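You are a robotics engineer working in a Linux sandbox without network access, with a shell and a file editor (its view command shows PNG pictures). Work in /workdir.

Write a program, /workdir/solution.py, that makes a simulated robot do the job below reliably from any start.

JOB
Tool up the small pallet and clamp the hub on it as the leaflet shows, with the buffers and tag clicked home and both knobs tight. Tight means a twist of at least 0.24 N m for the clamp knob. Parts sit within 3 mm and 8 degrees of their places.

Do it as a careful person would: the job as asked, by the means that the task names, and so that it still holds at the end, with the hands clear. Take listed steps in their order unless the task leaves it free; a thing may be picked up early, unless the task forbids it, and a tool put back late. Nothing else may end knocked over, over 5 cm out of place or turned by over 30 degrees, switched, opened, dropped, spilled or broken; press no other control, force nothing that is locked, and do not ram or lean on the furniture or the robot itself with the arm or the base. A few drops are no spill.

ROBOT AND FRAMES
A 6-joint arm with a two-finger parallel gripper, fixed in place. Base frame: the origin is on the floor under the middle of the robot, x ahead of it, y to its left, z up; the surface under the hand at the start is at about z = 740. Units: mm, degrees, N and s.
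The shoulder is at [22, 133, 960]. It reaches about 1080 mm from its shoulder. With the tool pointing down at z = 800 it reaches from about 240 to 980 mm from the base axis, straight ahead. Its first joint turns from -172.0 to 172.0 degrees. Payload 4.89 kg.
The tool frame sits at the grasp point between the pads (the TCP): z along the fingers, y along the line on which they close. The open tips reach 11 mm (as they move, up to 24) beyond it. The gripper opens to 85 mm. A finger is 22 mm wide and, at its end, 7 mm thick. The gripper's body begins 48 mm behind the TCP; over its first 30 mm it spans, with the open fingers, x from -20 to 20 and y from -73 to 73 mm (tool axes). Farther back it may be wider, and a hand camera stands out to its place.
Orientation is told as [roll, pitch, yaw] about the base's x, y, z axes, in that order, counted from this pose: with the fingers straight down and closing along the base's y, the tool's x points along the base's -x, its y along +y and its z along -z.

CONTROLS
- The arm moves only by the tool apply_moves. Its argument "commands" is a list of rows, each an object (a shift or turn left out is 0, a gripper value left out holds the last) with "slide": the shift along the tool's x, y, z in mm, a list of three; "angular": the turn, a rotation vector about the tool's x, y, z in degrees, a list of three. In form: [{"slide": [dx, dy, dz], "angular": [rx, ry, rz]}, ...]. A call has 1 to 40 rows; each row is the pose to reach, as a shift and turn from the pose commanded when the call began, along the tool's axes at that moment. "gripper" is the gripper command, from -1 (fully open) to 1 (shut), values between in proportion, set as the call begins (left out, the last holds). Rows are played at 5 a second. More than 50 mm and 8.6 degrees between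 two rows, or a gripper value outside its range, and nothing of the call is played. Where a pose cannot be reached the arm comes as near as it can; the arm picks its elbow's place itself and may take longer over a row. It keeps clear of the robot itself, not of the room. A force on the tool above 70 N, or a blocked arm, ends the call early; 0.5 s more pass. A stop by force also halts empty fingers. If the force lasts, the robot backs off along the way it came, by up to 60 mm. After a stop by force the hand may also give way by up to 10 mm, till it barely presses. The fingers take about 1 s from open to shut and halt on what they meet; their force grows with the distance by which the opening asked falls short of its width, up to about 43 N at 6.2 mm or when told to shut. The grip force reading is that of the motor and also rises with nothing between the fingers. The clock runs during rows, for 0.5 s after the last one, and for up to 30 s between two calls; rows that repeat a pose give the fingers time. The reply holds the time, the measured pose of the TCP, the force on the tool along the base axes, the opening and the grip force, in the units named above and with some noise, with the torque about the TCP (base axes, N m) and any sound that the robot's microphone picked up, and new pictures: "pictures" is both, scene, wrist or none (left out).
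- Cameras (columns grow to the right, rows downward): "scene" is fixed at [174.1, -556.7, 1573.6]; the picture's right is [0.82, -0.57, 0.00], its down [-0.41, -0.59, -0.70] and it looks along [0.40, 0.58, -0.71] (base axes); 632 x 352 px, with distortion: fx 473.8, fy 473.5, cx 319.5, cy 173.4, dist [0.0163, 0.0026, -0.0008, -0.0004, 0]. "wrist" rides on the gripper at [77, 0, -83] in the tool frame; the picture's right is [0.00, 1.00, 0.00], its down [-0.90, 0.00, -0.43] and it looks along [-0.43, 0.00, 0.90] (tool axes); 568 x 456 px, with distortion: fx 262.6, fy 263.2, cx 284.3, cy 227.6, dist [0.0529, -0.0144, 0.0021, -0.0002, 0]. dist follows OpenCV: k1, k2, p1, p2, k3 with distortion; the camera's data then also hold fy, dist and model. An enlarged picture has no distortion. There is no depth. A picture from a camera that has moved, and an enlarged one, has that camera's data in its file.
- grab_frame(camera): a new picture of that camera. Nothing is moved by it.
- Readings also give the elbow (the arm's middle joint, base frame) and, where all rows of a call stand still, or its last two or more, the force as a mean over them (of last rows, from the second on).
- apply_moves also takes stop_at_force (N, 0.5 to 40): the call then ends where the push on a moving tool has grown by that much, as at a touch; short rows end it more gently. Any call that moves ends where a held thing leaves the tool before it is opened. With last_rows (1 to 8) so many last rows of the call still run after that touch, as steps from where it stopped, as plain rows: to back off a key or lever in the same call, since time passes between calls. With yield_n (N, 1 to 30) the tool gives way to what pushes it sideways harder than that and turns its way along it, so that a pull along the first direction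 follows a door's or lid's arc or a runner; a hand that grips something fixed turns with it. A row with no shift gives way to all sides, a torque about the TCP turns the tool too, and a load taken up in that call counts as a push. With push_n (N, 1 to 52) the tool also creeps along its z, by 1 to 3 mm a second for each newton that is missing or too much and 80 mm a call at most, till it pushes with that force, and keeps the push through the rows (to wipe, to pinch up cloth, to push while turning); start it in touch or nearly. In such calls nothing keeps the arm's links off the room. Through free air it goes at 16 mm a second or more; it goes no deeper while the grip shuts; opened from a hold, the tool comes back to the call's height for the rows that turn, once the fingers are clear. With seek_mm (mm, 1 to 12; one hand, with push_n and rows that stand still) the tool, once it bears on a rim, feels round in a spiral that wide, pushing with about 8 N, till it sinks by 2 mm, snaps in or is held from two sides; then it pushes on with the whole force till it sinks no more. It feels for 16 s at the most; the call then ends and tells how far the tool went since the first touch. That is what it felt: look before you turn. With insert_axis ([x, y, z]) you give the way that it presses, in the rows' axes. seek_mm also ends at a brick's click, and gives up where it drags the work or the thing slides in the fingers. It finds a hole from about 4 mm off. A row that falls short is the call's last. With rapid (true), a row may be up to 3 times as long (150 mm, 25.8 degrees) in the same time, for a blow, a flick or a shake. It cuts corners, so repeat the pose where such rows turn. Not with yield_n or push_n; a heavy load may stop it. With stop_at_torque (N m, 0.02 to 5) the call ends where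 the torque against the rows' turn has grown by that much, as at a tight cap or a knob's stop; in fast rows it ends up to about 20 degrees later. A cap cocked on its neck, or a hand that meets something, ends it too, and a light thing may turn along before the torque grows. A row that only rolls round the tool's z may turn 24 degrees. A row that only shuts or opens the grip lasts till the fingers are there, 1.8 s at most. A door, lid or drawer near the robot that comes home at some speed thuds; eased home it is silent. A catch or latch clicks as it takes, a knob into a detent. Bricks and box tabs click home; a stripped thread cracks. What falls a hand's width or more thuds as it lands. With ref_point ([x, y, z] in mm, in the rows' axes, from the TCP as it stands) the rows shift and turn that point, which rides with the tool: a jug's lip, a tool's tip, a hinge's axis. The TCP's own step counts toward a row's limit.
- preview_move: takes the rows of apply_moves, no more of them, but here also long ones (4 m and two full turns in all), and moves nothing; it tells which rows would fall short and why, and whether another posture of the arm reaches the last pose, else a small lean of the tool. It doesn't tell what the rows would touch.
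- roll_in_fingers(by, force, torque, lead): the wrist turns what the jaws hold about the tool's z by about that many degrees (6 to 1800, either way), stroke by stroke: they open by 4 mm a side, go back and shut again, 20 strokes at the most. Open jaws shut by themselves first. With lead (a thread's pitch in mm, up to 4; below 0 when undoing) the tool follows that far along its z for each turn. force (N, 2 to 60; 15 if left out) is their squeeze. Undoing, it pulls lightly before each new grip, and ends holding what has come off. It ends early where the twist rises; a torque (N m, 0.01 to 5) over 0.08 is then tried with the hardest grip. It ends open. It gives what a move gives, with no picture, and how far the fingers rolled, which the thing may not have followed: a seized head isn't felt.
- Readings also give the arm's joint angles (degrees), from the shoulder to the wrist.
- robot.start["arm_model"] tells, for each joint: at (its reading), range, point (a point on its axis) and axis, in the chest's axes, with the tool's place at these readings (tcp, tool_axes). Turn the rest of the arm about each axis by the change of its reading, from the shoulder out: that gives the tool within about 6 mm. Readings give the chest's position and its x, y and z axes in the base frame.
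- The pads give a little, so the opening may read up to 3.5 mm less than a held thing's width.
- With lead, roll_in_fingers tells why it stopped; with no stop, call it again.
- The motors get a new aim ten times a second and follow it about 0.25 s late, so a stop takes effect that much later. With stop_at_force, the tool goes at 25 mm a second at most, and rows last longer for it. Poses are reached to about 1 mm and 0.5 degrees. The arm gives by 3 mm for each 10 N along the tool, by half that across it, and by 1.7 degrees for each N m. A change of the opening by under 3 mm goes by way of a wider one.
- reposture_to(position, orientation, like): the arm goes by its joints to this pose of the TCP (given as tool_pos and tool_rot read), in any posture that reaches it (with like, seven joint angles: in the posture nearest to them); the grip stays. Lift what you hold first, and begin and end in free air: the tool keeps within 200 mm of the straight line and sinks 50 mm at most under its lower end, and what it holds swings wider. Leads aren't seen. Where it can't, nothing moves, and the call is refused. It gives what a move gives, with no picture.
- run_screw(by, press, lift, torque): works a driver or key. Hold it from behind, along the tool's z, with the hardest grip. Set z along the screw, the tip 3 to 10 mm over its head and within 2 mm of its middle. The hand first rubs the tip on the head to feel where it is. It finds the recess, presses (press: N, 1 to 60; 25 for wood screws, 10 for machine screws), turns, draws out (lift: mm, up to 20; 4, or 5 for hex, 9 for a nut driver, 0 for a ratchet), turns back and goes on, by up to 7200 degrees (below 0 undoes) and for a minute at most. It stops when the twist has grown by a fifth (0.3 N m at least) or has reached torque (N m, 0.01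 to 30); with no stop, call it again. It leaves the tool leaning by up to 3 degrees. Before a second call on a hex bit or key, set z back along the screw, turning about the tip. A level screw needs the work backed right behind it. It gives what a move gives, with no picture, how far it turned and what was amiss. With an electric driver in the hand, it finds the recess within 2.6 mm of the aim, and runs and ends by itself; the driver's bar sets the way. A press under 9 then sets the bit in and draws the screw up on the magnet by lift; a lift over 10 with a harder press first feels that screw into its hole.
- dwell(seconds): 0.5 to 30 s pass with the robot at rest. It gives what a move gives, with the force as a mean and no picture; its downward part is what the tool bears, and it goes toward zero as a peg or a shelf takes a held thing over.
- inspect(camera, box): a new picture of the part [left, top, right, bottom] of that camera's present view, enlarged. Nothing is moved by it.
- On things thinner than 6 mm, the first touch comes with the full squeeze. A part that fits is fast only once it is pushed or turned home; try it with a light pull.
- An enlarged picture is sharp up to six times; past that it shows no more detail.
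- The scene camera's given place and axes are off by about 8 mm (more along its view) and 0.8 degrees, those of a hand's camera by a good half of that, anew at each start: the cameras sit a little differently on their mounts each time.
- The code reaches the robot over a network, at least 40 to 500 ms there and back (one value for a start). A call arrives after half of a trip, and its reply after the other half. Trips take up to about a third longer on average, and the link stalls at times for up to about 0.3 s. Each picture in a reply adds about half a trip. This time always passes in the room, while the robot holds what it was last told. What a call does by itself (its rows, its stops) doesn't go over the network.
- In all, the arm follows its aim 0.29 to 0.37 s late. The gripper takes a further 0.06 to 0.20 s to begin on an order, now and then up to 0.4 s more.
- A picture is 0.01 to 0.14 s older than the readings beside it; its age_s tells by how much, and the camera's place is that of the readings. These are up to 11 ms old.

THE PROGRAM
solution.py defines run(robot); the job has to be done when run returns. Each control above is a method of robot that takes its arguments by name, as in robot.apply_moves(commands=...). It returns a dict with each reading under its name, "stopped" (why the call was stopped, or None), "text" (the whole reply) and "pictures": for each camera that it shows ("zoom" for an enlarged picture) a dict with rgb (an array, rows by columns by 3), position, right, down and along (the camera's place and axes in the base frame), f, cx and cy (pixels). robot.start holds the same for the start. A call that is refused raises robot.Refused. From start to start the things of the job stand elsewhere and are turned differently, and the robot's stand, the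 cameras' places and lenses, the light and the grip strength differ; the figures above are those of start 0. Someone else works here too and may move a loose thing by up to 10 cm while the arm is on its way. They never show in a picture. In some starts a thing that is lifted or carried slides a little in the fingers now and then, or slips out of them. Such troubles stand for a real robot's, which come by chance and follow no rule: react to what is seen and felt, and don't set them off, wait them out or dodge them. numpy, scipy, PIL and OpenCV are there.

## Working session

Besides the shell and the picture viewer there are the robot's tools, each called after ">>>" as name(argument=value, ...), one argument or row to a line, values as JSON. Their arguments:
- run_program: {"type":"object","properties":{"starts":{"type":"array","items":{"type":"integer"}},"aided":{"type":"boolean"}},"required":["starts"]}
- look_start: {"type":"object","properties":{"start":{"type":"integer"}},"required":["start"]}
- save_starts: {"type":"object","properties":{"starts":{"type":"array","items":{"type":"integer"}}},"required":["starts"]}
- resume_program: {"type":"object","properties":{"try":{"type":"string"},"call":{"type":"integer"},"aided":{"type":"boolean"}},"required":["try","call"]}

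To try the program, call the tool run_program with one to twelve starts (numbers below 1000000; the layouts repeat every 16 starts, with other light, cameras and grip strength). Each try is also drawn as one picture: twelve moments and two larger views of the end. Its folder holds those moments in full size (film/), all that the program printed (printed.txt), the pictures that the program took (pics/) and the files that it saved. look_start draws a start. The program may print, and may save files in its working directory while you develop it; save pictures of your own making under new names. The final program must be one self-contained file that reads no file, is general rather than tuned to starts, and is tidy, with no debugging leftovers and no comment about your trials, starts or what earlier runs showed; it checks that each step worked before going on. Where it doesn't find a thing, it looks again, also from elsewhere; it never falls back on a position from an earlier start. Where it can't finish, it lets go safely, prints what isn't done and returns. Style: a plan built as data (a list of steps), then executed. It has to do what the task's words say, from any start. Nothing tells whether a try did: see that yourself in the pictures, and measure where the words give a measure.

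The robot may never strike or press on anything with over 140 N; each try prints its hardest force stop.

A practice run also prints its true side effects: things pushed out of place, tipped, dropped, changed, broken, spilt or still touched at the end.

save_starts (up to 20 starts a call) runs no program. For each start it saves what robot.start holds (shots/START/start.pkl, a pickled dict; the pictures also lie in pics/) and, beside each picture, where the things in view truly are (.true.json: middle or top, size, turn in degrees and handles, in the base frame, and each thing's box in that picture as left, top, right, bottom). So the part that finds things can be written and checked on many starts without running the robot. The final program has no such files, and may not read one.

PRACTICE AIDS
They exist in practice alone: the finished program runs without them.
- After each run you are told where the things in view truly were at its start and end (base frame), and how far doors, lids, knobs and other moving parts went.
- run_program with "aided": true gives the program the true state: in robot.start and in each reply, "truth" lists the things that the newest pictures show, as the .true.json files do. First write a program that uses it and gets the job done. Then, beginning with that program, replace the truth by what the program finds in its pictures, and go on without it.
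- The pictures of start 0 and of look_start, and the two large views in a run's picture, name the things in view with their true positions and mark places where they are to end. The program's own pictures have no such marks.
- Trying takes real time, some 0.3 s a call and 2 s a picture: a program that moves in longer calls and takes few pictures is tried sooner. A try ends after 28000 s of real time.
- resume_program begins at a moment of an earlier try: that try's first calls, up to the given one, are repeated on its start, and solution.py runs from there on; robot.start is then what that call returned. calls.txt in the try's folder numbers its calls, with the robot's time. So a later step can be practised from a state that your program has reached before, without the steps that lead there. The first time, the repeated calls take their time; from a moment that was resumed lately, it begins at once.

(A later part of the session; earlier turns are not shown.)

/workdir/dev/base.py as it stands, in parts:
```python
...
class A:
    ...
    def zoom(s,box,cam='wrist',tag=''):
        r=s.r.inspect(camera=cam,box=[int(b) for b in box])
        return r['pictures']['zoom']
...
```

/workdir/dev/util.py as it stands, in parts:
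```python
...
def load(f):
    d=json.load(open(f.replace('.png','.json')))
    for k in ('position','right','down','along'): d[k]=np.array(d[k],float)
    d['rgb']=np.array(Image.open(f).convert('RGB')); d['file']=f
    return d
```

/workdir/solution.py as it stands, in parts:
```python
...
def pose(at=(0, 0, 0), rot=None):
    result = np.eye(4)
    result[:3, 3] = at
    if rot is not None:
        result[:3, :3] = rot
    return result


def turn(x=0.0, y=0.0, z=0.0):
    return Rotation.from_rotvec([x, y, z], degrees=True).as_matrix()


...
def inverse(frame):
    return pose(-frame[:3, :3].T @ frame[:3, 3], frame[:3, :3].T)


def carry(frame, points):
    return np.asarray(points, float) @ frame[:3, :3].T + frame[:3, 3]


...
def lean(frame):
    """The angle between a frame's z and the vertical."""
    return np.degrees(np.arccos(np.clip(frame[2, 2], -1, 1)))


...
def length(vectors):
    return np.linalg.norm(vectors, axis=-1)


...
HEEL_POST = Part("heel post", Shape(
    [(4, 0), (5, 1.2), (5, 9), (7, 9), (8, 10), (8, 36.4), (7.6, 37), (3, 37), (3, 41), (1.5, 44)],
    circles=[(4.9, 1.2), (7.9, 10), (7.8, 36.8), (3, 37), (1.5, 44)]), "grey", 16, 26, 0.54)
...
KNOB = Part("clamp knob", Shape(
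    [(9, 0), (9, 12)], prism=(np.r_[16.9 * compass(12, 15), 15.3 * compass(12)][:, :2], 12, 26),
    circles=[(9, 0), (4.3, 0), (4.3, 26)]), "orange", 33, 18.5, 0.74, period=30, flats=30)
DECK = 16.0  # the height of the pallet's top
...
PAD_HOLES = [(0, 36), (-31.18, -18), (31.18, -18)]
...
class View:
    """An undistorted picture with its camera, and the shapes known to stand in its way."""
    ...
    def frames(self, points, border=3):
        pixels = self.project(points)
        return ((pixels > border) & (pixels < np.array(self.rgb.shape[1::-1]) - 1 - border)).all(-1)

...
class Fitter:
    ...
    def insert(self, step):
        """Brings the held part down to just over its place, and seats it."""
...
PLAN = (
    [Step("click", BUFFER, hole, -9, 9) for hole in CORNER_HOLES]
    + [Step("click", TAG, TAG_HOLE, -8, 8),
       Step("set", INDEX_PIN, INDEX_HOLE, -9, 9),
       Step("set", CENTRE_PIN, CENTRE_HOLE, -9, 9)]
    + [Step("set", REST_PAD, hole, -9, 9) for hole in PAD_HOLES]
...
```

>>> run_program(
  starts=[560102,560119,560136,560153,560170],
)

```text
start 560102: the program ran to its end; ended at 1331 s after 529 calls; force stops 0; side effects: none; picture: runs/038_start560102/film.png
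truly, at the start (base frame, mm): small pallet middle [656.0, 210.0, 773.0], turned -3.0 degrees; rest pad middle [502.0, 339.0, 752.0], turned -139.0 degrees; rest pad middle [832.0, 310.0, 752.0], turned 0.0 degrees; rest pad middle [746.0, 384.0, 752.0], turned 175.0 degrees; centre pin middle [919.0, 448.0, 763.0], turned -27.0 degrees; index pin middle [602.0, 381.0, 758.0], turned -166.0 degrees; heel post middle [520.0, -59.0, 762.0], turned 13.0 degrees; strap clamp middle [833.0, 627.0, 746.0], turned -152.0 degrees; heel post middle [745.0, -206.0, 762.0], turned -95.0 degrees; strap clamp middle [487.0, 48.0, 746.0], turned 44.0 degrees; flanged hub middle [825.0, 495.0, 756.0], turned -99.0 degrees; corner buffer middle [829.0, -18.0, 753.0], turned 32.0 degrees; corner buffer middle [645.0, -200.0, 753.0], turned 88.0 degrees; corner buffer middle [826.0, 157.0, 753.0], turned -156.0 degrees; corner buffer middle [563.0, -39.0, 753.0], turned -119.0 degrees; data tag middle [605.0, 36.0, 750.0], turned -142.0 degrees
truly, at the end (base frame, mm): small pallet middle [655.0, 208.0, 773.0], turned -3.0 degrees; rest pad middle [657.0, 244.0, 758.0], turned -113.0 degrees; centre pin middle [656.0, 208.0, 769.0], turned -128.0 degrees; index pin middle [654.0, 173.0, 764.0], turned 171.0 degrees; heel post middle [751.0, 203.0, 768.0], turned 31.0 degrees; strap clamp middle [726.0, 204.0, 789.0], turned -3.0 degrees; heel post middle [560.0, 213.0, 768.0], turned 102.0 degrees; strap clamp middle [585.0, 211.0, 789.0], turned 177.0 degrees; flanged hub middle [656.0, 207.0, 787.0], turned -93.0 degrees; corner buffer middle [758.0, 135.0, 760.0], turned 79.0 degrees; corner buffer middle [553.0, 281.0, 760.0], turned -95.0 degrees; corner buffer middle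 [765.0, 271.0, 760.0], turned -138.0 degrees; corner buffer middle [546.0, 146.0, 760.0], turned 148.0 degrees; data tag middle [596.0, 145.0, 759.0], turned 125.0 degrees; clamp knob middle [591.0, 211.0, 808.0], turned 79.0 degrees; clamp knob middle [719.0, 205.0, 808.0], turned 151.0 degrees
The clamp knob at (-64, 0) took a twist of 0.43 N m.
The clamp knob at (64, 0) took a twist of 0.44 N m.
The pallet is tooled up, and the hub is clamped.

start 560119: the program ran to its end; ended at 1403 s after 579 calls; force stops 0; side effects: none; picture: runs/038_start560119/film.png
truly, at the start (base frame, mm): small pallet middle [640.0, 303.0, 773.0], turned -12.0 degrees; rest pad middle [825.0, 451.0, 752.0], turned -147.0 degrees; rest pad middle [821.0, 509.0, 752.0], turned 6.0 degrees; rest pad middle [780.0, 737.0, 752.0], turned 114.0 degrees; centre pin middle [517.0, 454.0, 763.0], turned -4.0 degrees; index pin middle [617.0, 632.0, 758.0], turned -86.0 degrees; heel post middle [537.0, -106.0, 762.0], turned -41.0 degrees; strap clamp middle [592.0, 484.0, 746.0], turned -15.0 degrees; heel post middle [722.0, 158.0, 762.0], turned 30.0 degrees; strap clamp middle [593.0, 105.0, 746.0], turned 152.0 degrees; flanged hub middle [830.0, 610.0, 756.0], turned -90.0 degrees; corner buffer middle [791.0, 146.0, 753.0], turned -98.0 degrees; corner buffer middle [868.0, -33.0, 753.0], turned 134.0 degrees; corner buffer middle [826.0, 205.0, 753.0], turned -78.0 degrees; corner buffer middle [578.0, -84.0, 753.0], turned -177.0 degrees; data tag middle [792.0, -142.0, 750.0], turned 118.0 degrees
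truly, at the end (base frame, mm): small pallet middle [639.0, 304.0, 773.0], turned -12.0 degrees; centre pin middle [638.0, 304.0, 769.0], turned 14.0 degrees; index pin middle [631.0, 270.0, 764.0], turned -90.0 degrees; heel post middle [732.0, 284.0, 768.0], turned -14.0 degrees; strap clamp middle [707.0, 289.0, 789.0], turned -13.0 degrees; heel post middle [545.0, 324.0, 768.0], turned -171.0 degrees; strap clamp middle [570.0, 319.0, 789.0], turned 168.0 degrees; flanged hub middle [638.0, 305.0, 787.0], turned 78.0 degrees; corner buffer middle [757.0, 348.0, 760.0], turned -81.0 degrees; corner buffer middle [549.0, 392.0, 760.0], turned 2.0 degrees; corner buffer middle [728.0, 215.0, 760.0], turned -110.0 degrees; corner buffer middle [521.0, 259.0, 760.0], turned 91.0 degrees; data tag middle [570.0, 251.0, 759.0], turned 16.0 degrees; clamp knob middle [701.0, 290.0, 808.0], turned 141.0 degrees; clamp knob middle [576.0, 317.0, 808.0], turned 146.0 degrees; buffer board middle [700.0, 10.0, 749.0], turned -90.0 degrees
Setback: the corner buffer was not where it had been seen.
The clamp knob at (-64, 0) took a twist of 0.43 N m.
The clamp knob at (64, 0) took a twist of 0.41 N m.
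The pallet is tooled up, and the hub is clamped.

start 560136: the program ran to its end; ended at 1174 s after 489 calls; force stops 0; side effects: none; picture: runs/038_start560136/film.png
truly, at the start (base frame, mm): small pallet middle [661.0, 147.0, 773.0], turned 91.0 degrees; rest pad middle [571.0, 457.0, 752.0], turned 110.0 degrees; rest pad middle [802.0, 274.0, 752.0], turned -154.0 degrees; rest pad middle [741.0, 358.0, 752.0], turned 48.0 degrees; centre pin middle [749.0, 548.0, 763.0], turned -104.0 degrees; index pin middle [543.0, 298.0, 758.0], turned 87.0 degrees; heel post middle [842.0, -95.0, 762.0], turned -43.0 degrees; strap clamp middle [484.0, 242.0, 746.0], turned -6.0 degrees; heel post middle [490.0, -40.0, 762.0], turned 138.0 degrees; strap clamp middle [608.0, -19.0, 746.0], turned 1.0 degrees; flanged hub middle [789.0, 433.0, 756.0], turned -90.0 degrees; corner buffer middle [658.0, -275.0, 753.0], turned 111.0 degrees; corner buffer middle [529.0, 58.0, 753.0], turned -178.0 degrees; corner buffer middle [503.0, -85.0, 753.0], turned -4.0 degrees; corner buffer middle [728.0, -316.0, 753.0], turned 43.0 degrees; data tag middle [785.0, 38.0, 750.0], turned 43.0 degrees
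truly, at the end (base frame, mm): small pallet middle [661.0, 148.0, 773.0], turned 91.0 degrees; rest pad middle [624.0, 148.0, 758.0], turned -164.0 degrees; centre pin middle [661.0, 149.0, 769.0], turned -133.0 degrees; index pin middle [696.0, 149.0, 764.0], turned 67.0 degrees; heel post middle [663.0, 53.0, 768.0], turned -112.0 degrees; strap clamp middle [660.0, 219.0, 789.0], turned 92.0 degrees; heel post middle [659.0, 244.0, 768.0], turned -122.0 degrees; strap clamp middle [662.0, 78.0, 789.0], turned -89.0 degrees; flanged hub middle [661.0, 149.0, 787.0], turned -89.0 degrees; corner buffer middle [591.0, 253.0, 760.0], turned -108.0 degrees; corner buffer middle [727.0, 255.0, 760.0], turned -138.0 degrees; corner buffer middle [730.0, 43.0, 760.0], turned 7.0 degrees; corner buffer middle [594.0, 41.0, 760.0], turned -16.0 degrees; data tag middle [728.0, 93.0, 759.0], turned 34.0 degrees; clamp knob middle [662.0, 84.0, 808.0], turned 177.0 degrees; clamp knob middle [660.0, 212.0, 808.0], turned -60.0 degrees
The clamp knob at (-64, 0) took a twist of 0.42 N m.
The clamp knob at (64, 0) took a twist of 0.41 N m.
The pallet is tooled up, and the hub is clamped.

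start 560153: the program ran to its end; ended at 1442 s after 541 calls; force stops 0; side effects: none; picture: runs/038_start560153/film.png
truly, at the start (base frame, mm): small pallet middle [670.0, 355.0, 773.0], turned -2.0 degrees; rest pad middle [616.0, 712.0, 752.0], turned 51.0 degrees; rest pad middle [617.0, 519.0, 752.0], turned 22.0 degrees; rest pad middle [839.0, 495.0, 752.0], turned -159.0 degrees; centre pin middle [817.0, 714.0, 763.0], turned -64.0 degrees; index pin middle [758.0, 482.0, 758.0], turned 161.0 degrees; heel post middle [802.0, 150.0, 762.0], turned -56.0 degrees; strap clamp middle [809.0, 638.0, 746.0], turned 168.0 degrees; heel post middle [700.0, 214.0, 762.0], turned 9.0 degrees; strap clamp middle [623.0, 205.0, 746.0], turned -13.0 degrees; flanged hub middle [646.0, 807.0, 756.0], turned -106.0 degrees; corner buffer middle [507.0, 123.0, 753.0], turned -57.0 degrees; corner buffer middle [787.0, -30.0, 753.0], turned -105.0 degrees; corner buffer middle [488.0, 258.0, 753.0], turned 175.0 degrees; corner buffer middle [657.0, -48.0, 753.0], turned 96.0 degrees; data tag middle [743.0, 217.0, 750.0], turned -142.0 degrees
truly, at the end (base frame, mm): small pallet middle [668.0, 355.0, 773.0], turned -2.0 degrees; rest pad middle [636.0, 338.0, 758.0], turned 58.0 degrees; rest pad middle [670.0, 391.0, 758.0], turned 29.0 degrees; centre pin middle [668.0, 356.0, 769.0], turned 110.0 degrees; index pin middle [667.0, 321.0, 764.0], turned 128.0 degrees; heel post middle [764.0, 351.0, 768.0], turned -48.0 degrees; strap clamp middle [739.0, 353.0, 789.0], turned -2.0 degrees; heel post middle [572.0, 359.0, 768.0], turned 167.0 degrees; strap clamp middle [597.0, 359.0, 789.0], turned 179.0 degrees; flanged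 hub middle [667.0, 356.0, 787.0], turned 88.0 degrees; corner buffer middle [776.0, 419.0, 760.0], turned -29.0 degrees; corner buffer middle [565.0, 427.0, 760.0], turned 63.0 degrees; corner buffer middle [559.0, 291.0, 760.0], turned -17.0 degrees; corner buffer middle [771.0, 283.0, 760.0], turned 154.0 degrees; data tag middle [610.0, 291.0, 759.0], turned 106.0 degrees; clamp knob middle [732.0, 353.0, 808.0], turned -119.0 degrees
The clamp knob at (-64, 0) took a twist of 0.47 N m.
The clamp knob at (64, 0) took a twist of 0.41 N m.
The pallet is tooled up, and the hub is clamped.

start 560170: the program ran to its end; ended at 1211 s after 520 calls; force stops 0; side effects: none; picture: runs/038_start560170/film.png
truly, at the start (base frame, mm): small pallet middle [660.0, 200.0, 773.0], turned -90.0 degrees; rest pad middle [780.0, 354.0, 752.0], turned -83.0 degrees; rest pad middle [498.0, 659.0, 752.0], turned 106.0 degrees; rest pad middle [573.0, 449.0, 752.0], turned 144.0 degrees; centre pin middle [595.0, 363.0, 763.0], turned -15.0 degrees; index pin middle [573.0, 561.0, 758.0], turned 110.0 degrees; heel post middle [658.0, -211.0, 762.0], turned -60.0 degrees; strap clamp middle [487.0, 301.0, 746.0], turned -104.0 degrees; heel post middle [742.0, -210.0, 762.0], turned -156.0 degrees; strap clamp middle [637.0, 26.0, 746.0], turned -9.0 degrees; flanged hub middle [786.0, 506.0, 756.0], turned -86.0 degrees; corner buffer middle [788.0, -186.0, 753.0], turned -93.0 degrees; corner buffer middle [758.0, 19.0, 753.0], turned 108.0 degrees; corner buffer middle [562.0, -78.0, 753.0], turned -147.0 degrees; corner buffer middle [521.0, 106.0, 753.0], turned -117.0 degrees; data tag middle [468.0, 30.0, 750.0], turned -133.0 degrees
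truly, at the end (base frame, mm): small pallet middle [659.0, 201.0, 773.0], turned -90.0 degrees; rest pad middle [641.0, 170.0, 758.0], turned -159.0 degrees; centre pin middle [659.0, 201.0, 769.0], turned -26.0 degrees; index pin middle [624.0, 201.0, 764.0], turned 100.0 degrees; heel post middle [659.0, 105.0, 768.0], turned -111.0 degrees; strap clamp middle [660.0, 130.0, 789.0], turned -90.0 degrees; heel post middle [659.0, 297.0, 768.0], turned -45.0 degrees; strap clamp middle [660.0, 273.0, 789.0], turned 90.0 degrees; flanged hub middle [659.0, 202.0, 787.0], turned -90.0 degrees; corner buffer middle [591.0, 95.0, 760.0], turned -173.0 degrees; corner buffer middle [727.0, 307.0, 760.0], turned 178.0 degrees; corner buffer middle [591.0, 307.0, 760.0], turned -26.0 degrees; corner buffer middle [727.0, 95.0, 760.0], turned -128.0 degrees; data tag middle [593.0, 257.0, 759.0], turned -93.0 degrees; clamp knob middle [659.0, 265.0, 808.0], turned -82.0 degrees; clamp knob middle [659.0, 137.0, 808.0], turned -151.0 degrees
Setback: a move ended early (stopped in row 14: the held thing left the tool; the commanded pose is now the measured one).
The clamp knob at (-64, 0) took a twist of 0.45 N m.
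The clamp knob at (64, 0) took a twist of 0.41 N m.
The pallet is tooled up, and the hub is clamped.
```

>>> run_program(
  starts=[560187,560204,560221,560238,560255],
)

```text
start 560187: the program ran to its end; ended at 1331 s after 496 calls; force stops 0; side effects: none; picture: runs/039_start560187/film.png
truly, at the start (base frame, mm): small pallet middle [660.0, 350.0, 773.0], turned -90.0 degrees; rest pad middle [658.0, 745.0, 752.0], turned 161.0 degrees; rest pad middle [533.0, 728.0, 752.0], turned -55.0 degrees; rest pad middle [722.0, 520.0, 752.0], turned 169.0 degrees; centre pin middle [502.0, 378.0, 763.0], turned 145.0 degrees; index pin middle [533.0, 584.0, 758.0], turned 100.0 degrees; heel post middle [435.0, 182.0, 762.0], turned 21.0 degrees; strap clamp middle [488.0, 448.0, 746.0], turned 82.0 degrees; heel post middle [712.0, 162.0, 762.0], turned 176.0 degrees; strap clamp middle [570.0, -78.0, 746.0], turned -45.0 degrees; flanged hub middle [782.0, 687.0, 756.0], turned 106.0 degrees; corner buffer middle [513.0, 152.0, 753.0], turned 83.0 degrees; corner buffer middle [480.0, 265.0, 753.0], turned 160.0 degrees; corner buffer middle [525.0, 92.0, 753.0], turned -107.0 degrees; corner buffer middle [783.0, 203.0, 753.0], turned -119.0 degrees; data tag middle [427.0, 224.0, 750.0], turned 15.0 degrees
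truly, at the end (base frame, mm): small pallet middle [658.0, 349.0, 773.0], turned -90.0 degrees; rest pad middle [640.0, 317.0, 758.0], turned 102.0 degrees; centre pin middle [659.0, 349.0, 769.0], turned 136.0 degrees; index pin middle [623.0, 348.0, 764.0], turned 80.0 degrees; heel post middle [658.0, 445.0, 768.0], turned 92.0 degrees; strap clamp middle [658.0, 420.0, 789.0], turned 91.0 degrees; heel post middle [659.0, 253.0, 768.0], turned 97.0 degrees; strap clamp middle [659.0, 278.0, 789.0], turned -90.0 degrees; flanged hub middle [659.0, 348.0, 787.0], turned -180.0 degrees; corner buffer middle [591.0, 243.0, 760.0], turned -27.0 degrees; corner buffer middle [727.0, 243.0, 760.0], turned 121.0 degrees; corner buffer middle [590.0, 455.0, 760.0], turned -8.0 degrees; corner buffer middle [726.0, 455.0, 760.0], turned -89.0 degrees; data tag middle [592.0, 405.0, 759.0], turned 127.0 degrees; clamp knob middle [658.0, 413.0, 808.0], turned -20.0 degrees; clamp knob middle [659.0, 285.0, 808.0], turned -88.0 degrees
The clamp knob at (-64, 0) took a twist of 0.47 N m.
The clamp knob at (64, 0) took a twist of 0.41 N m.
The pallet is tooled up, and the hub is clamped.

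start 560204: the program ran to its end; ended at 1548 s after 601 calls; force stops 0; side effects: none; picture: runs/039_start560204/film.png
truly, at the start (base frame, mm): small pallet middle [710.0, 200.0, 773.0], turned -90.0 degrees; rest pad middle [490.0, 461.0, 752.0], turned 176.0 degrees; rest pad middle [836.0, 285.0, 752.0], turned 33.0 degrees; rest pad middle [802.0, 630.0, 752.0], turned -120.0 degrees; centre pin middle [556.0, 545.0, 763.0], turned -171.0 degrees; index pin middle [585.0, 298.0, 758.0], turned 58.0 degrees; heel post middle [553.0, 50.0, 762.0], turned -178.0 degrees; strap clamp middle [589.0, 421.0, 746.0], turned -104.0 degrees; heel post middle [574.0, -8.0, 762.0], turned -40.0 degrees; strap clamp middle [517.0, 185.0, 746.0], turned 92.0 degrees; flanged hub middle [827.0, 516.0, 756.0], turned -92.0 degrees; corner buffer middle [582.0, 164.0, 753.0], turned 59.0 degrees; corner buffer middle [843.0, -216.0, 753.0], turned -29.0 degrees; corner buffer middle [578.0, -203.0, 753.0], turned 171.0 degrees; corner buffer middle [752.0, -212.0, 753.0], turned -35.0 degrees; data tag middle [885.0, -48.0, 750.0], turned -5.0 degrees
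truly, at the end (base frame, mm): small pallet middle [708.0, 201.0, 773.0], turned -90.0 degrees; rest pad middle [689.0, 170.0, 758.0], turned -57.0 degrees; centre pin middle [707.0, 201.0, 769.0], turned 158.0 degrees; index pin middle [673.0, 201.0, 764.0], turned 48.0 degrees; heel post middle [708.0, 297.0, 768.0], turned -88.0 degrees; strap clamp middle [708.0, 271.0, 789.0], turned 91.0 degrees; heel post middle [707.0, 104.0, 768.0], turned -100.0 degrees; strap clamp middle [707.0, 130.0, 789.0], turned -90.0 degrees; flanged hub middle [707.0, 201.0, 787.0], turned -90.0 degrees; corner buffer middle [640.0, 307.0, 760.0], turned 168.0 degrees; corner buffer middle [776.0, 307.0, 760.0], turned -172.0 degrees; corner buffer middle [776.0, 95.0, 760.0], turned -179.0 degrees; corner buffer middle [640.0, 95.0, 760.0], turned -116.0 degrees; data tag middle [642.0, 257.0, 759.0], turned 25.0 degrees; clamp knob middle [708.0, 137.0, 808.0], turned 123.0 degrees; clamp knob middle [708.0, 265.0, 808.0], turned -128.0 degrees
Setback: the camera could not be calibrated on the pallet.
Setback: the fingers did not close on the corner buffer.
Setback: the corner buffer was not where it had been seen.
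The clamp knob at (-64, 0) took a twist of 0.44 N m.
The clamp knob at (64, 0) took a twist of 0.41 N m.
The pallet is tooled up, and the hub is clamped.

start 560221: the program ran to its end; ended at 1454 s after 596 calls; force stops 0; side effects: none; picture: runs/039_start560221/film.png
truly, at the start (base frame, mm): small pallet middle [686.0, 229.0, 773.0], turned -97.0 degrees; rest pad middle [801.0, 693.0, 752.0], turned -66.0 degrees; rest pad middle [642.0, 394.0, 752.0], turned -159.0 degrees; rest pad middle [547.0, 317.0, 752.0], turned -90.0 degrees; centre pin middle [456.0, 671.0, 763.0], turned 149.0 degrees; index pin middle [720.0, 413.0, 758.0], turned -130.0 degrees; heel post middle [503.0, 251.0, 762.0], turned 44.0 degrees; strap clamp middle [466.0, 367.0, 746.0], turned 60.0 degrees; heel post middle [638.0, -166.0, 762.0], turned -8.0 degrees; strap clamp middle [417.0, 99.0, 746.0], turned 74.0 degrees; flanged hub middle [780.0, 560.0, 756.0], turned -90.0 degrees; corner buffer middle [831.0, -7.0, 753.0], turned 5.0 degrees; corner buffer middle [541.0, 242.0, 753.0], turned -1.0 degrees; corner buffer middle [685.0, -178.0, 753.0], turned -156.0 degrees; corner buffer middle [544.0, -137.0, 753.0], turned 8.0 degrees; data tag middle [497.0, 162.0, 750.0], turned -32.0 degrees
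truly, at the end (base frame, mm): small pallet middle [687.0, 230.0, 773.0], turned -97.0 degrees; rest pad middle [665.0, 201.0, 758.0], turned -148.0 degrees; centre pin middle [687.0, 230.0, 769.0], turned 113.0 degrees; index pin middle [652.0, 234.0, 764.0], turned -138.0 degrees; heel post middle [699.0, 325.0, 768.0], turned 105.0 degrees; strap clamp middle [696.0, 301.0, 789.0], turned 83.0 degrees; heel post middle [675.0, 135.0, 768.0], turned -73.0 degrees; strap clamp middle [678.0, 159.0, 789.0], turned -97.0 degrees; flanged hub middle [687.0, 230.0, 787.0], turned -98.0 degrees; corner buffer middle [606.0, 133.0, 760.0], turned -102.0 degrees; corner buffer middle [633.0, 343.0, 760.0], turned 72.0 degrees; corner buffer middle [741.0, 116.0, 760.0], turned -143.0 degrees; corner buffer middle [768.0, 326.0, 760.0], turned 61.0 degrees; data tag middle [628.0, 293.0, 759.0], turned 120.0 degrees; clamp knob middle [695.0, 293.0, 808.0], turned -180.0 degrees; clamp knob middle [679.0, 166.0, 808.0], turned 53.0 degrees
Setback: a move ended early (stopped in row 24: the held thing left the tool; the commanded pose is now the measured one).
Setback: the fingers did not close on the rest pad.
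Setback: the rest pad was not where it had been seen.
Setback: a move ended early (stopped in row 8: the held thing left the tool; the commanded pose is now the measured one).
The clamp knob at (-64, 0) took a twist of 0.44 N m.
The clamp knob at (64, 0) took a twist of 0.41 N m.
The pallet is tooled up, and the hub is clamped.

start 560238: the program ran to its end; ended at 1239 s after 498 calls; force stops 0; side effects: none; picture: runs/039_start560238/film.png
truly, at the start (base frame, mm): small pallet middle [610.0, 137.0, 773.0], turned -124.0 degrees; rest pad middle [441.0, 267.0, 752.0], turned 81.0 degrees; rest pad middle [780.0, 389.0, 752.0], turned -159.0 degrees; rest pad middle [462.0, 352.0, 752.0], turned -39.0 degrees; centre pin middle [541.0, 435.0, 763.0], turned 112.0 degrees; index pin middle [495.0, 398.0, 758.0], turned 172.0 degrees; heel post middle [777.0, -51.0, 762.0], turned 71.0 degrees; strap clamp middle [598.0, 329.0, 746.0], turned -165.0 degrees; heel post middle [751.0, -305.0, 762.0], turned -39.0 degrees; strap clamp middle [491.0, -51.0, 746.0], turned 179.0 degrees; flanged hub middle [767.0, 551.0, 756.0], turned -93.0 degrees; corner buffer middle [813.0, -125.0, 753.0], turned -80.0 degrees; corner buffer middle [629.0, -295.0, 753.0], turned -74.0 degrees; corner buffer middle [783.0, 65.0, 753.0], turned -125.0 degrees; corner buffer middle [663.0, -56.0, 761.0], turned 90.0 degrees; data tag middle [730.0, -262.0, 750.0], turned -11.0 degrees
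truly, at the end (base frame, mm): small pallet middle [609.0, 137.0, 773.0], turned -124.0 degrees; rest pad middle [577.0, 121.0, 758.0], turned 68.0 degrees; centre pin middle [609.0, 137.0, 769.0], turned 78.0 degrees; index pin middle [580.0, 156.0, 764.0], turned 148.0 degrees; strap clamp middle [571.0, 78.0, 789.0], turned -124.0 degrees; heel post middle [556.0, 57.0, 768.0], turned -124.0 degrees; strap clamp middle [650.0, 196.0, 789.0], turned 56.0 degrees; flanged hub middle [609.0, 137.0, 787.0], turned -124.0 degrees; corner buffer middle [607.0, 11.0, 760.0], turned -103.0 degrees; corner buffer middle [725.0, 187.0, 760.0], turned -7.0 degrees; corner buffer middle [494.0, 87.0, 760.0], turned 100.0 degrees; corner buffer middle [612.0, 263.0, 760.0], turned 176.0 degrees; data tag middle [586.0, 220.0, 759.0], turned 145.0 degrees; clamp knob middle [645.0, 190.0, 808.0], turned 11.0 degrees; clamp knob middle [574.0, 84.0, 808.0], turned -61.0 degrees; buffer board middle [638.0, -106.0, 749.0], turned -90.0 degrees
Setback: the fingers did not close on the clamp knob.
Setback: the clamp knob was not where it had been seen.
The clamp knob at (-64, 0) took a twist of 0.41 N m.
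The clamp knob at (64, 0) took a twist of 0.41 N m.
The pallet is tooled up, and the hub is clamped.

start 560255: the program ran to its end; ended at 1372 s after 544 calls; force stops 0; side effects: none; picture: runs/039_start560255/film.png
truly, at the start (base frame, mm): small pallet middle [665.0, 269.0, 773.0], turned -92.0 degrees; rest pad middle [695.0, 721.0, 752.0], turned -35.0 degrees; rest pad middle [841.0, 547.0, 752.0], turned 55.0 degrees; rest pad middle [594.0, 758.0, 752.0], turned 152.0 degrees; centre pin middle [727.0, 543.0, 763.0], turned -25.0 degrees; index pin middle [745.0, 728.0, 758.0], turned -102.0 degrees; heel post middle [575.0, -65.0, 762.0], turned 14.0 degrees; strap clamp middle [765.0, 474.0, 746.0], turned 116.0 degrees; heel post middle [478.0, 21.0, 762.0], turned 95.0 degrees; strap clamp middle [530.0, 149.0, 746.0], turned -97.0 degrees; flanged hub middle [419.0, 481.0, 756.0], turned 117.0 degrees; corner buffer middle [819.0, -151.0, 753.0], turned 165.0 degrees; corner buffer middle [794.0, -95.0, 753.0], turned 70.0 degrees; corner buffer middle [841.0, -57.0, 753.0], turned 104.0 degrees; corner buffer middle [415.0, 94.0, 753.0], turned -46.0 degrees; data tag middle [818.0, 26.0, 750.0], turned -64.0 degrees
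truly, at the end (base frame, mm): small pallet middle [666.0, 269.0, 773.0], turned -92.0 degrees; rest pad middle [647.0, 238.0, 758.0], turned 173.0 degrees; centre pin middle [666.0, 269.0, 769.0], turned -46.0 degrees; index pin middle [631.0, 270.0, 764.0], turned 36.0 degrees; heel post middle [669.0, 364.0, 768.0], turned 102.0 degrees; strap clamp middle [665.0, 198.0, 789.0], turned -91.0 degrees; heel post middle [664.0, 173.0, 768.0], turned 34.0 degrees; strap clamp middle [669.0, 339.0, 789.0], turned 88.0 degrees; flanged hub middle [667.0, 269.0, 787.0], turned 88.0 degrees; corner buffer middle [731.0, 161.0, 760.0], turned 124.0 degrees; corner buffer middle [737.0, 373.0, 760.0], turned 149.0 degrees; corner buffer middle [595.0, 165.0, 760.0], turned 32.0 degrees; corner buffer middle [601.0, 377.0, 760.0], turned 53.0 degrees; data tag middle [601.0, 327.0, 759.0], turned -35.0 degrees; clamp knob middle [664.0, 205.0, 808.0], turned -169.0 degrees; clamp knob middle [668.0, 333.0, 808.0], turned -169.0 degrees
The clamp knob at (-64, 0) took a twist of 0.47 N m.
The clamp knob at (64, 0) took a twist of 0.43 N m.
The pallet is tooled up, and the hub is clamped.
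```

```bash
cd /workdir && cat /tmp/padchk.py; echo ------; cat /tmp/seq.py; echo -----; cat /tmp/slide.py; ls runs/039_start560238/film
```

```text
from PIL import Image, ImageDraw
import glob, json, numpy as np, cv2, sys
sys.path.insert(0,'.')
from solution import *
P={48000:(659,50,-90),48017:(665,148,-87),48034:(476,185,171),48051:(575,498,-45),48068:(556,252,-81),48085:(708,300,-90),48102:(654,209,-3),48119:(640,303,-12),48136:(659,147,91),48153:(670,354,-2),48170:(661,200,-90),48187:(659,351,-90),48204:(709,201,-90),48221:(685,229,-97),48238:(608,137,-124),48255:(664,268,-92)}
runs=sorted(glob.glob('runs/028*')+glob.glob('runs/029*')+glob.glob('runs/030*'))
W,H=320,256
m=Image.new('RGB',(W*4,H*4))
for i,r in enumerate(runs):
    x,y,a=P[int(r[-5:])]; T=pose((x,y,740),turn(z=a))
    pts=carry(T,[(*h,DECK+14) for h in PAD_HOLES])
    fs=sorted(glob.glob(r+'/pics/*zoom.png')); got=None; seq=''
    for f in fs:
        j=json.load(open(f[:-4]+'.json'))
        j['rgb']=np.zeros((456,568,3),np.uint8)
        v=View(j,np.zeros(7),np.ones(3))
        if v.frames(pts,25).all() and v.eye[2]<1020:
            rgb=np.array(Image.open(f).convert('RGB')); j['rgb']=rgb; v=View(j,np.zeros(7),np.ones(3))
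            mask=cv2.dilate(v.colour('brass'),np.ones((9,9)))
            if sample(mask,v.project(pts)).min()>0 and got is None: got=f
    print(r,len(fs),got)
    if got:
        im=Image.open(got); im.thumbnail((W,H)); ImageDraw.Draw(im).text((4,4),r[-5:],fill=(255,0,255)); m.paste(im,(i%4*W,i//4*H))
m.save('pics/m.png')
------
import glob, json, numpy as np, sys, os
from PIL import Image, ImageDraw
sys.path.insert(0,'.')
from solution import *
exec([l for l in open('/tmp/padchk.py') if l.startswith('P=')][0])
runs=sorted(glob.glob('runs/028*')+glob.glob('runs/029*')+glob.glob('runs/030*'))
for r in runs:
    x,y,a=P[int(r[-5:])]; T=pose((x,y,740),turn(z=a))
    fs=sorted(glob.glob(r+'/pics/*zoom.png'))
    out=[]; cur=[]; si=0
    cam=pose((77,0,-83),np.c_[[0,1,0],[-0.9,0,-0.43],[-0.43,0,0.9]])
    for f in fs[32:]:
        j=json.load(open(f[:-4]+'.json')); j['rgb']=np.zeros((456,568,3),np.uint8)
        tool=View(j,np.zeros(7),np.ones(3)).given@np.linalg.inv(cam)
        cur.append((int(os.path.basename(f)[:3]),round(180-lean(tool))))
        if si<17:
            st=PLAN[si]; mid=carry(T@st.place,st.part.shape.middle)
            loc=carry(np.linalg.inv(tool),mid)
            if min(length(loc-[-20,0,105]),length(loc-[-30,0,150]))<8:
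                if len(cur)!=7: out.append(f"{st.part.name}: "+' '.join(f"{n}"+(f"/t{t}" if t>8 else '') for n,t in cur))
                cur=[]; si+=1
    print(r[-5:],len(fs),si,len(cur),'|'.join(out))
-----
# compares the in-hand picture right after the grip with the one over the pallet
import glob, json, numpy as np, sys, os, cv2
from PIL import Image
sys.path.insert(0,'.')
from solution import *
exec([l for l in open('/tmp/padchk.py') if l.startswith('P=')][0])
runs=sorted(glob.glob('runs/028*')+glob.glob('runs/029*')+glob.glob('runs/030*'))
cam=pose((77,0,-83),Rotation.from_matrix(np.c_[[0,1,0],[-0.903,0,-0.429],[-0.429,0,0.903]]).as_matrix())
def view(f,img=False):
    j=json.load(open(f[:-4]+'.json')); j['rgb']=np.array(Image.open(f).convert('RGB')) if img else np.zeros((456,568,3),np.uint8)
    v=View(j,np.zeros(7),np.ones(3)); v.tool=v.given@inverse(cam); return v
for r in runs:
    x,y,a=P[int(r[-5:])]; T=pose((x,y,740),turn(z=a))
    fs=sorted(glob.glob(r+'/pics/*zoom.png')); si=0; out=[]
    for k,f in enumerate(fs):
        if k<32 or si>=17: continue
        st=PLAN[si]; loc=carry(inverse(view(f).tool),carry(T@st.place,st.part.shape.middle))
        if min(length(loc-[-20,0,105]),length(loc-[-30,0,150]))<8:
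            si+=1; part=st.part
            A,B=view(fs[k-4],True),view(fs[k-1],True)
            c=np.array([0,0,finger_reach(part.width)-5-(part.shape.height-part.waist)*0.6])
            pa=A.project(carry(A.tool,c)); s=A.scale(carry(A.tool,c))
            M=np.float32([[A.f/B.f,0,A.centre[0]-A.f/B.f*B.centre[0]],[0,A.f/B.f,A.centre[1]-A.f/B.f*B.centre[1]]])
            b=cv2.warpAffine(B.rgb,M,A.rgb.shape[1::-1])
            h=int(s*(part.shape.size*0.9 if part is not HUB else 48))
            crop=lambda im: cv2.resize(cv2.getRectSubPix(im,(2*h,2*h),tuple(map(float,pa))),(90,90),interpolation=cv2.INTER_AREA)
            def edge(im):
                g=cv2.GaussianBlur(np.float32(crop(im)),(0,0),0.6); e=np.sqrt((cv2.Sobel(g,-1,1,0)**2+cv2.Sobel(g,-1,0,1)**2).sum(2)); return np.uint8(255*e/(e+70))
            ea,eb=edge(A.rgb),edge(b)
            out.append(np.dstack([ea,eb,eb]))
    runs[runs.index(r)]=np.hstack(out) if False else r
    globals().setdefault('rows',[]).append(np.hstack(out))
Image.fromarray(np.vstack(rows)).save('pics/m1.png')
00_0s.png
01_31s.png
02_82s.png
03_141s.png
04_202s.png
05_256s.png
06_357s.png
07_442s.png
08_613s.png
09_804s.png
10_1133s.png
11_1239s.png
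```

View /workdir/runs/039_start560238/film.png

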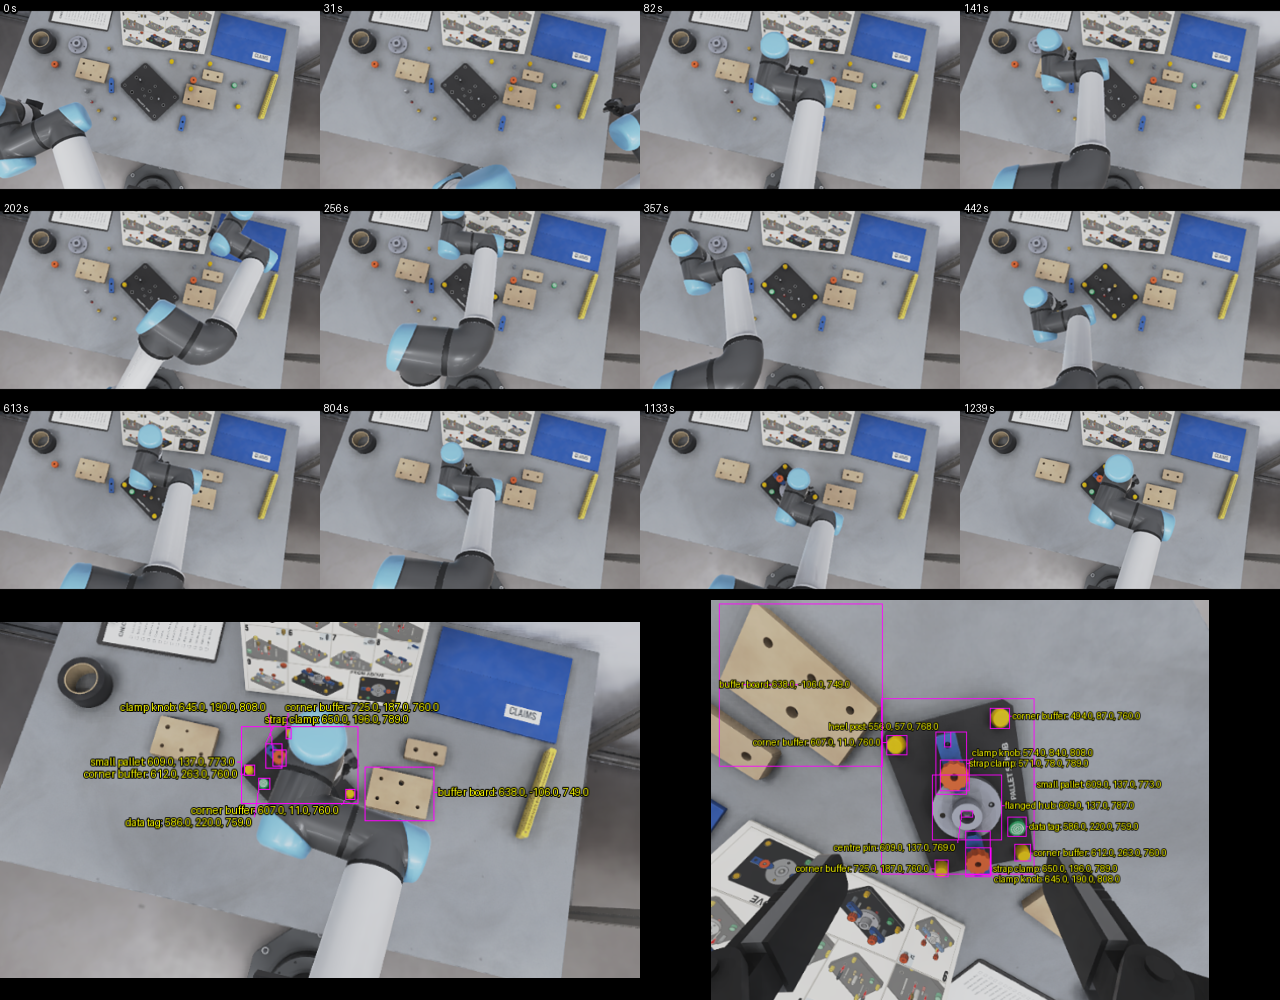

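```bash
cd /workdir && cat > /tmp/fin.py <<'E'
import glob, json, numpy as np, sys, os
from PIL import Image, ImageDraw
sys.path.insert(0,'.')
from solution import *
P={560000:(659,54,-91),560017:(664,149,-87),560034:(478,185,171),560051:(576,497,-45),560068:(559,253,-80),560085:(709,300,-90),560102:(655,208,-3),560119:(639,304,-12),560136:(661,148,91),560153:(668,355,-2),560170:(659,201,-90),560187:(658,349,-90),560204:(708,201,-90),560221:(687,230,-97),560238:(609,137,-124),560255:(666,269,-92)}
runs=sorted(glob.glob('runs/037*')+glob.glob('runs/038*')+glob.glob('runs/039*'))
cam=pose((77,0,-83),Rotation.from_matrix(np.c_[[0,1,0],[-0.903,0,-0.429],[-0.429,0,0.903]]).as_matrix())
W,H=380,305
m1=Image.new('RGB',(W*4,H*4)); m2=Image.new('RGB',(W*4,H*4)); 
w,h=190,152
m3=Image.new('RGB',(w*8,h*8))
for i,r in enumerate(runs):
    x,y,a=P[int(r[-6:])]; T=pose((x,y,740),turn(z=a))
    fs=sorted(glob.glob(r+'/pics/*zoom.png'))
    out=[]; cur=[]; si=0; ex=[]; got=None
    pts=carry(T,[(*h_,DECK+14) for h_ in PAD_HOLES])
    for f in fs[32:]:
        j=json.load(open(f[:-4]+'.json')); j['rgb']=np.zeros((456,568,3),np.uint8)
        v=View(j,np.zeros(7),np.ones(3)); tool=v.given@inverse(cam)
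        cur.append((int(os.path.basename(f)[:3]),round(180-lean(tool))))
        if si<17:
            st=PLAN[si]; mid=carry(T@st.place,st.part.shape.middle)
            loc=carry(inverse(tool),mid)
            if min(length(loc-[-20,0,105]),length(loc-[-30,0,150]))<10:
                if len(cur)!=7: out.append(f"{st.part.name}: {len(cur)} pics {cur[0][0]}-{cur[-1][0]} tilted "+' '.join(f"{n}/t{t}" for n,t in cur if t>16))
                cur=[]; si+=1; ex.append(f)
        if 8<=si<=10 and got is None and v.frames(pts,25).all(): got=f
    print(r[-6:],len(fs),si,len(cur),' | '.join(out))
    def put(m,f,x,y,W,H):
        im=Image.open(f).convert('RGB'); im.thumbnail((W,H)); ImageDraw.Draw(im).text((4,4),r[-6:],fill=(255,0,255)); m.paste(im,(x,y))
    if got: put(m1,got,i%4*W,i//4*H,W,H)
    for k,s in enumerate((8,9,13,14)):
        pass
    idx=[k for k,s in enumerate(PLAN[:17]) if s.part in (HEEL_POST,KNOB)]
    for k,s in enumerate(idx):
        if s<len(ex): put(m3,ex[s],((i%2)*4+k)*w,i//2*h,w,h)
m1.save('pics/m.png'); m3.save('pics/m3.png')
print([ (k,s.part.name) for k,s in enumerate(PLAN)])
E
python3 /tmp/fin.py
```

```text
560000 165 17 6 data tag: 15 pics 173-211 tilted 
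560017 166 17 6 corner buffer: 16 pics 67-117 tilted 
560034 169 17 6 rest pad: 19 pics 291-346 tilted 308/t23 311/t23 314/t23 319/t66
560051 171 17 6 centre pin: 17 pics 217-263 tilted  | strap clamp: 11 pics 406-445 tilted 406/t27 409/t27 412/t27 415/t27
560068 193 17 6 corner buffer: 24 pics 120-203 tilted 146/t23 149/t23 153/t23 156/t67 164/t23 167/t23 171/t23 174/t67 | rest pad: 17 pics 324-369 tilted  | heel post: 16 pics 396-438 tilted 
560085 165 17 6 flanged hub: 11 pics 365-403 tilted 365/t37 369/t37 372/t37 376/t38 | clamp knob: 11 pics 487-529 tilted 
560102 165 17 6 centre pin: 11 pics 222-262 tilted 222/t32 225/t32 229/t32 233/t32 | strap clamp: 11 pics 442-488 tilted 442/t17 445/t18 448/t18 451/t18
560119 180 17 6 corner buffer: 15 pics 121-160 tilted  | corner buffer: 14 pics 163-220 tilted 180/t23 184/t23 187/t23 192/t66 | rest pad: 11 pics 345-383 tilted 345/t32 349/t32 352/t32 355/t32 | flanged hub: 11 pics 434-471 tilted 434/t17 437/t17 440/t17 443/t17
560136 157 17 6 
560153 169 17 6 corner buffer: 1 pics 72-72 tilted  | corner buffer: 13 pics 75-123 tilted  | centre pin: 11 pics 225-266 tilted 225/t32 229/t32 232/t32 235/t32 | flanged hub: 11 pics 389-426 tilted 389/t22 392/t22 395/t22 398/t22 | strap clamp: 11 pics 459-497 tilted 459/t26 463/t27 466/t27 470/t27
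560170 170 17 6 rest pad: 20 pics 288-348 tilted 311/t23 314/t23 317/t23 321/t67
560187 161 17 6 flanged hub: 11 pics 366-403 tilted 366/t22 369/t22 372/t22 376/t22
560204 210 17 6 corner buffer: 39 pics 71-156 tilted  | corner buffer: 24 pics 208-291 tilted 237/t27 240/t27 263/t52 | rest pad: 11 pics 387-424 tilted 
560221 192 17 6 rest pad: 16 pics 269-313 tilted 269/t27 273/t27 276/t27 | rest pad: 33 pics 317-420 tilted 317/t23 320/t23 323/t23 326/t67 358/t23 361/t23 364/t23 369/t67
560238 166 17 6 clamp knob: 16 pics 462-510 tilted 
560255 169 17 6 index pin: 11 pics 198-237 tilted 198/t22 202/t22 205/t22 208/t22 | rest pad: 11 pics 291-328 tilted  | rest pad: 11 pics 331-372 tilted 331/t32 334/t32 339/t27 342/t27
[(0, 'corner buffer'), (1, 'corner buffer'), (2, 'corner buffer'), (3, 'corner buffer'), (4, 'data tag'), (5, 'index pin'), (6, 'centre pin'), (7, 'rest pad'), (8, 'rest pad'), (9, 'rest pad'), (10, 'heel post'), (11, 'heel post'), (12, 'flanged hub'), (13, 'strap clamp'), (14, 'strap clamp'), (15, 'clamp knob'), (16, 'clamp knob'), (17, 'clamp knob'), (18, 'clamp knob')]
```

View /workdir/pics/m3.png

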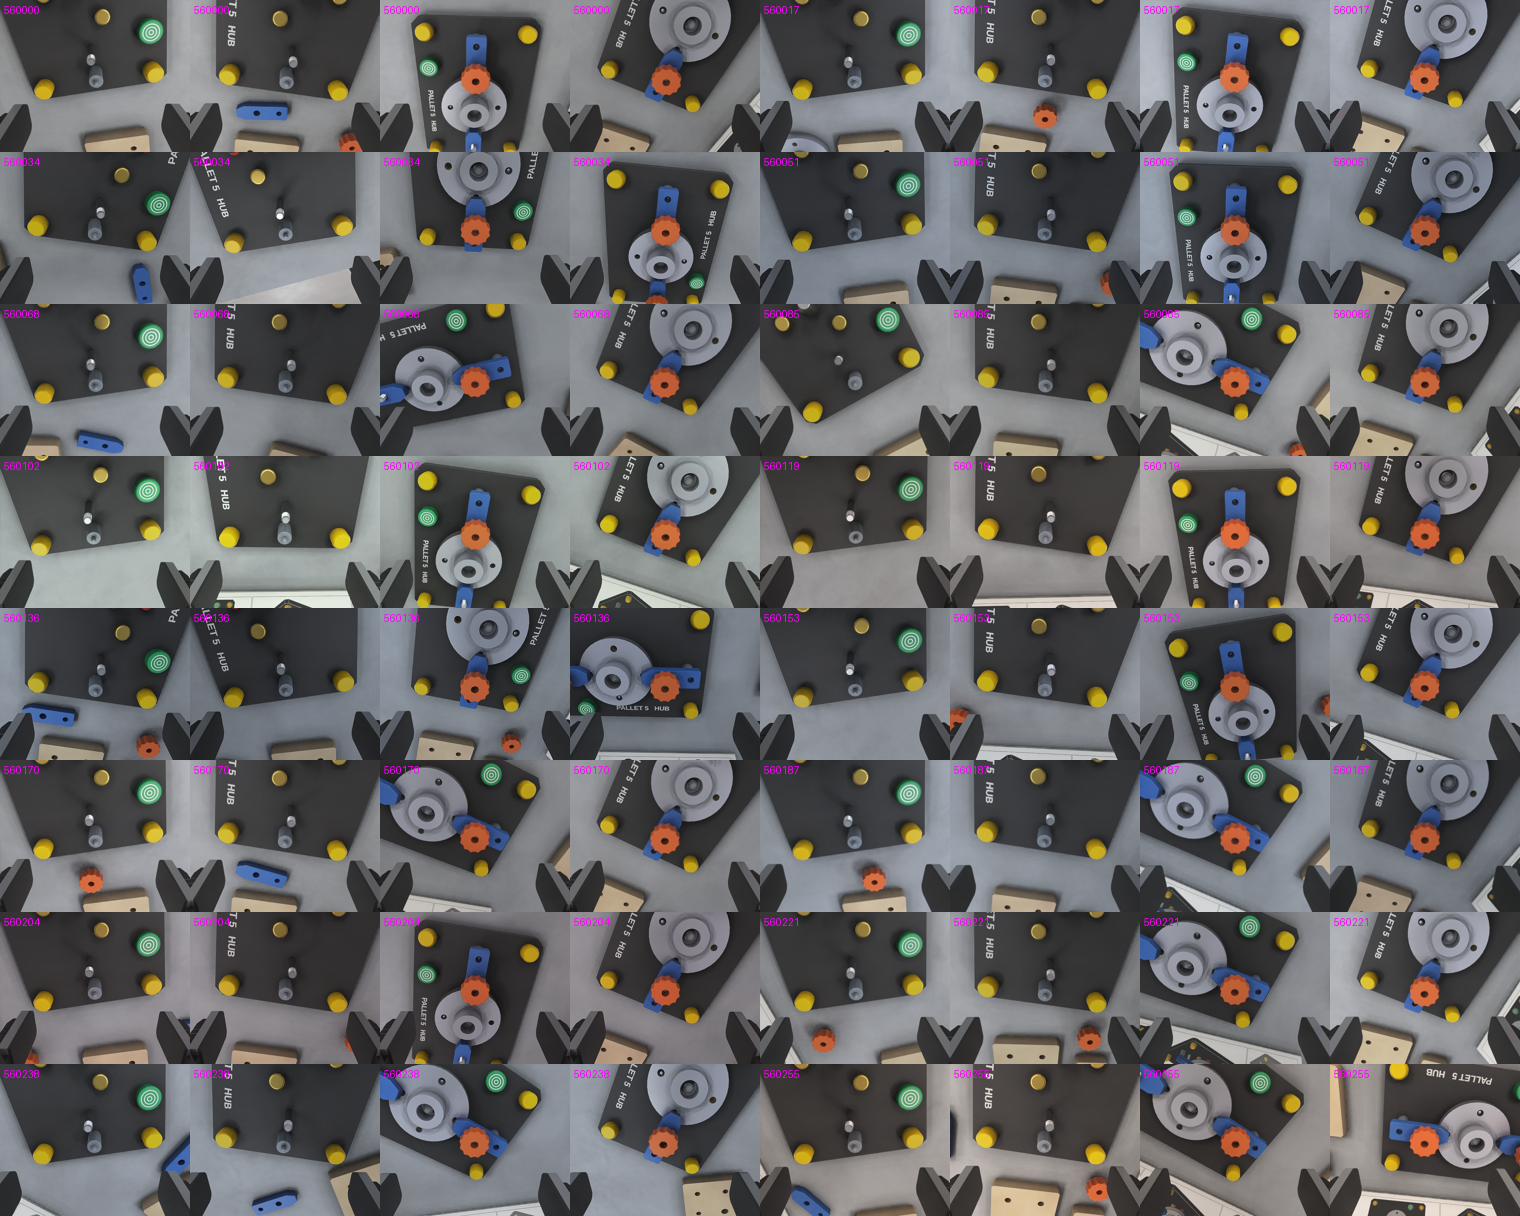

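```bash
cd /workdir && sed -i 's/if 8<=si<=10 and/if 10<=si<=12 and/' /tmp/fin.py && python3 /tmp/fin.py >/dev/null
```

```text
(no output)
```

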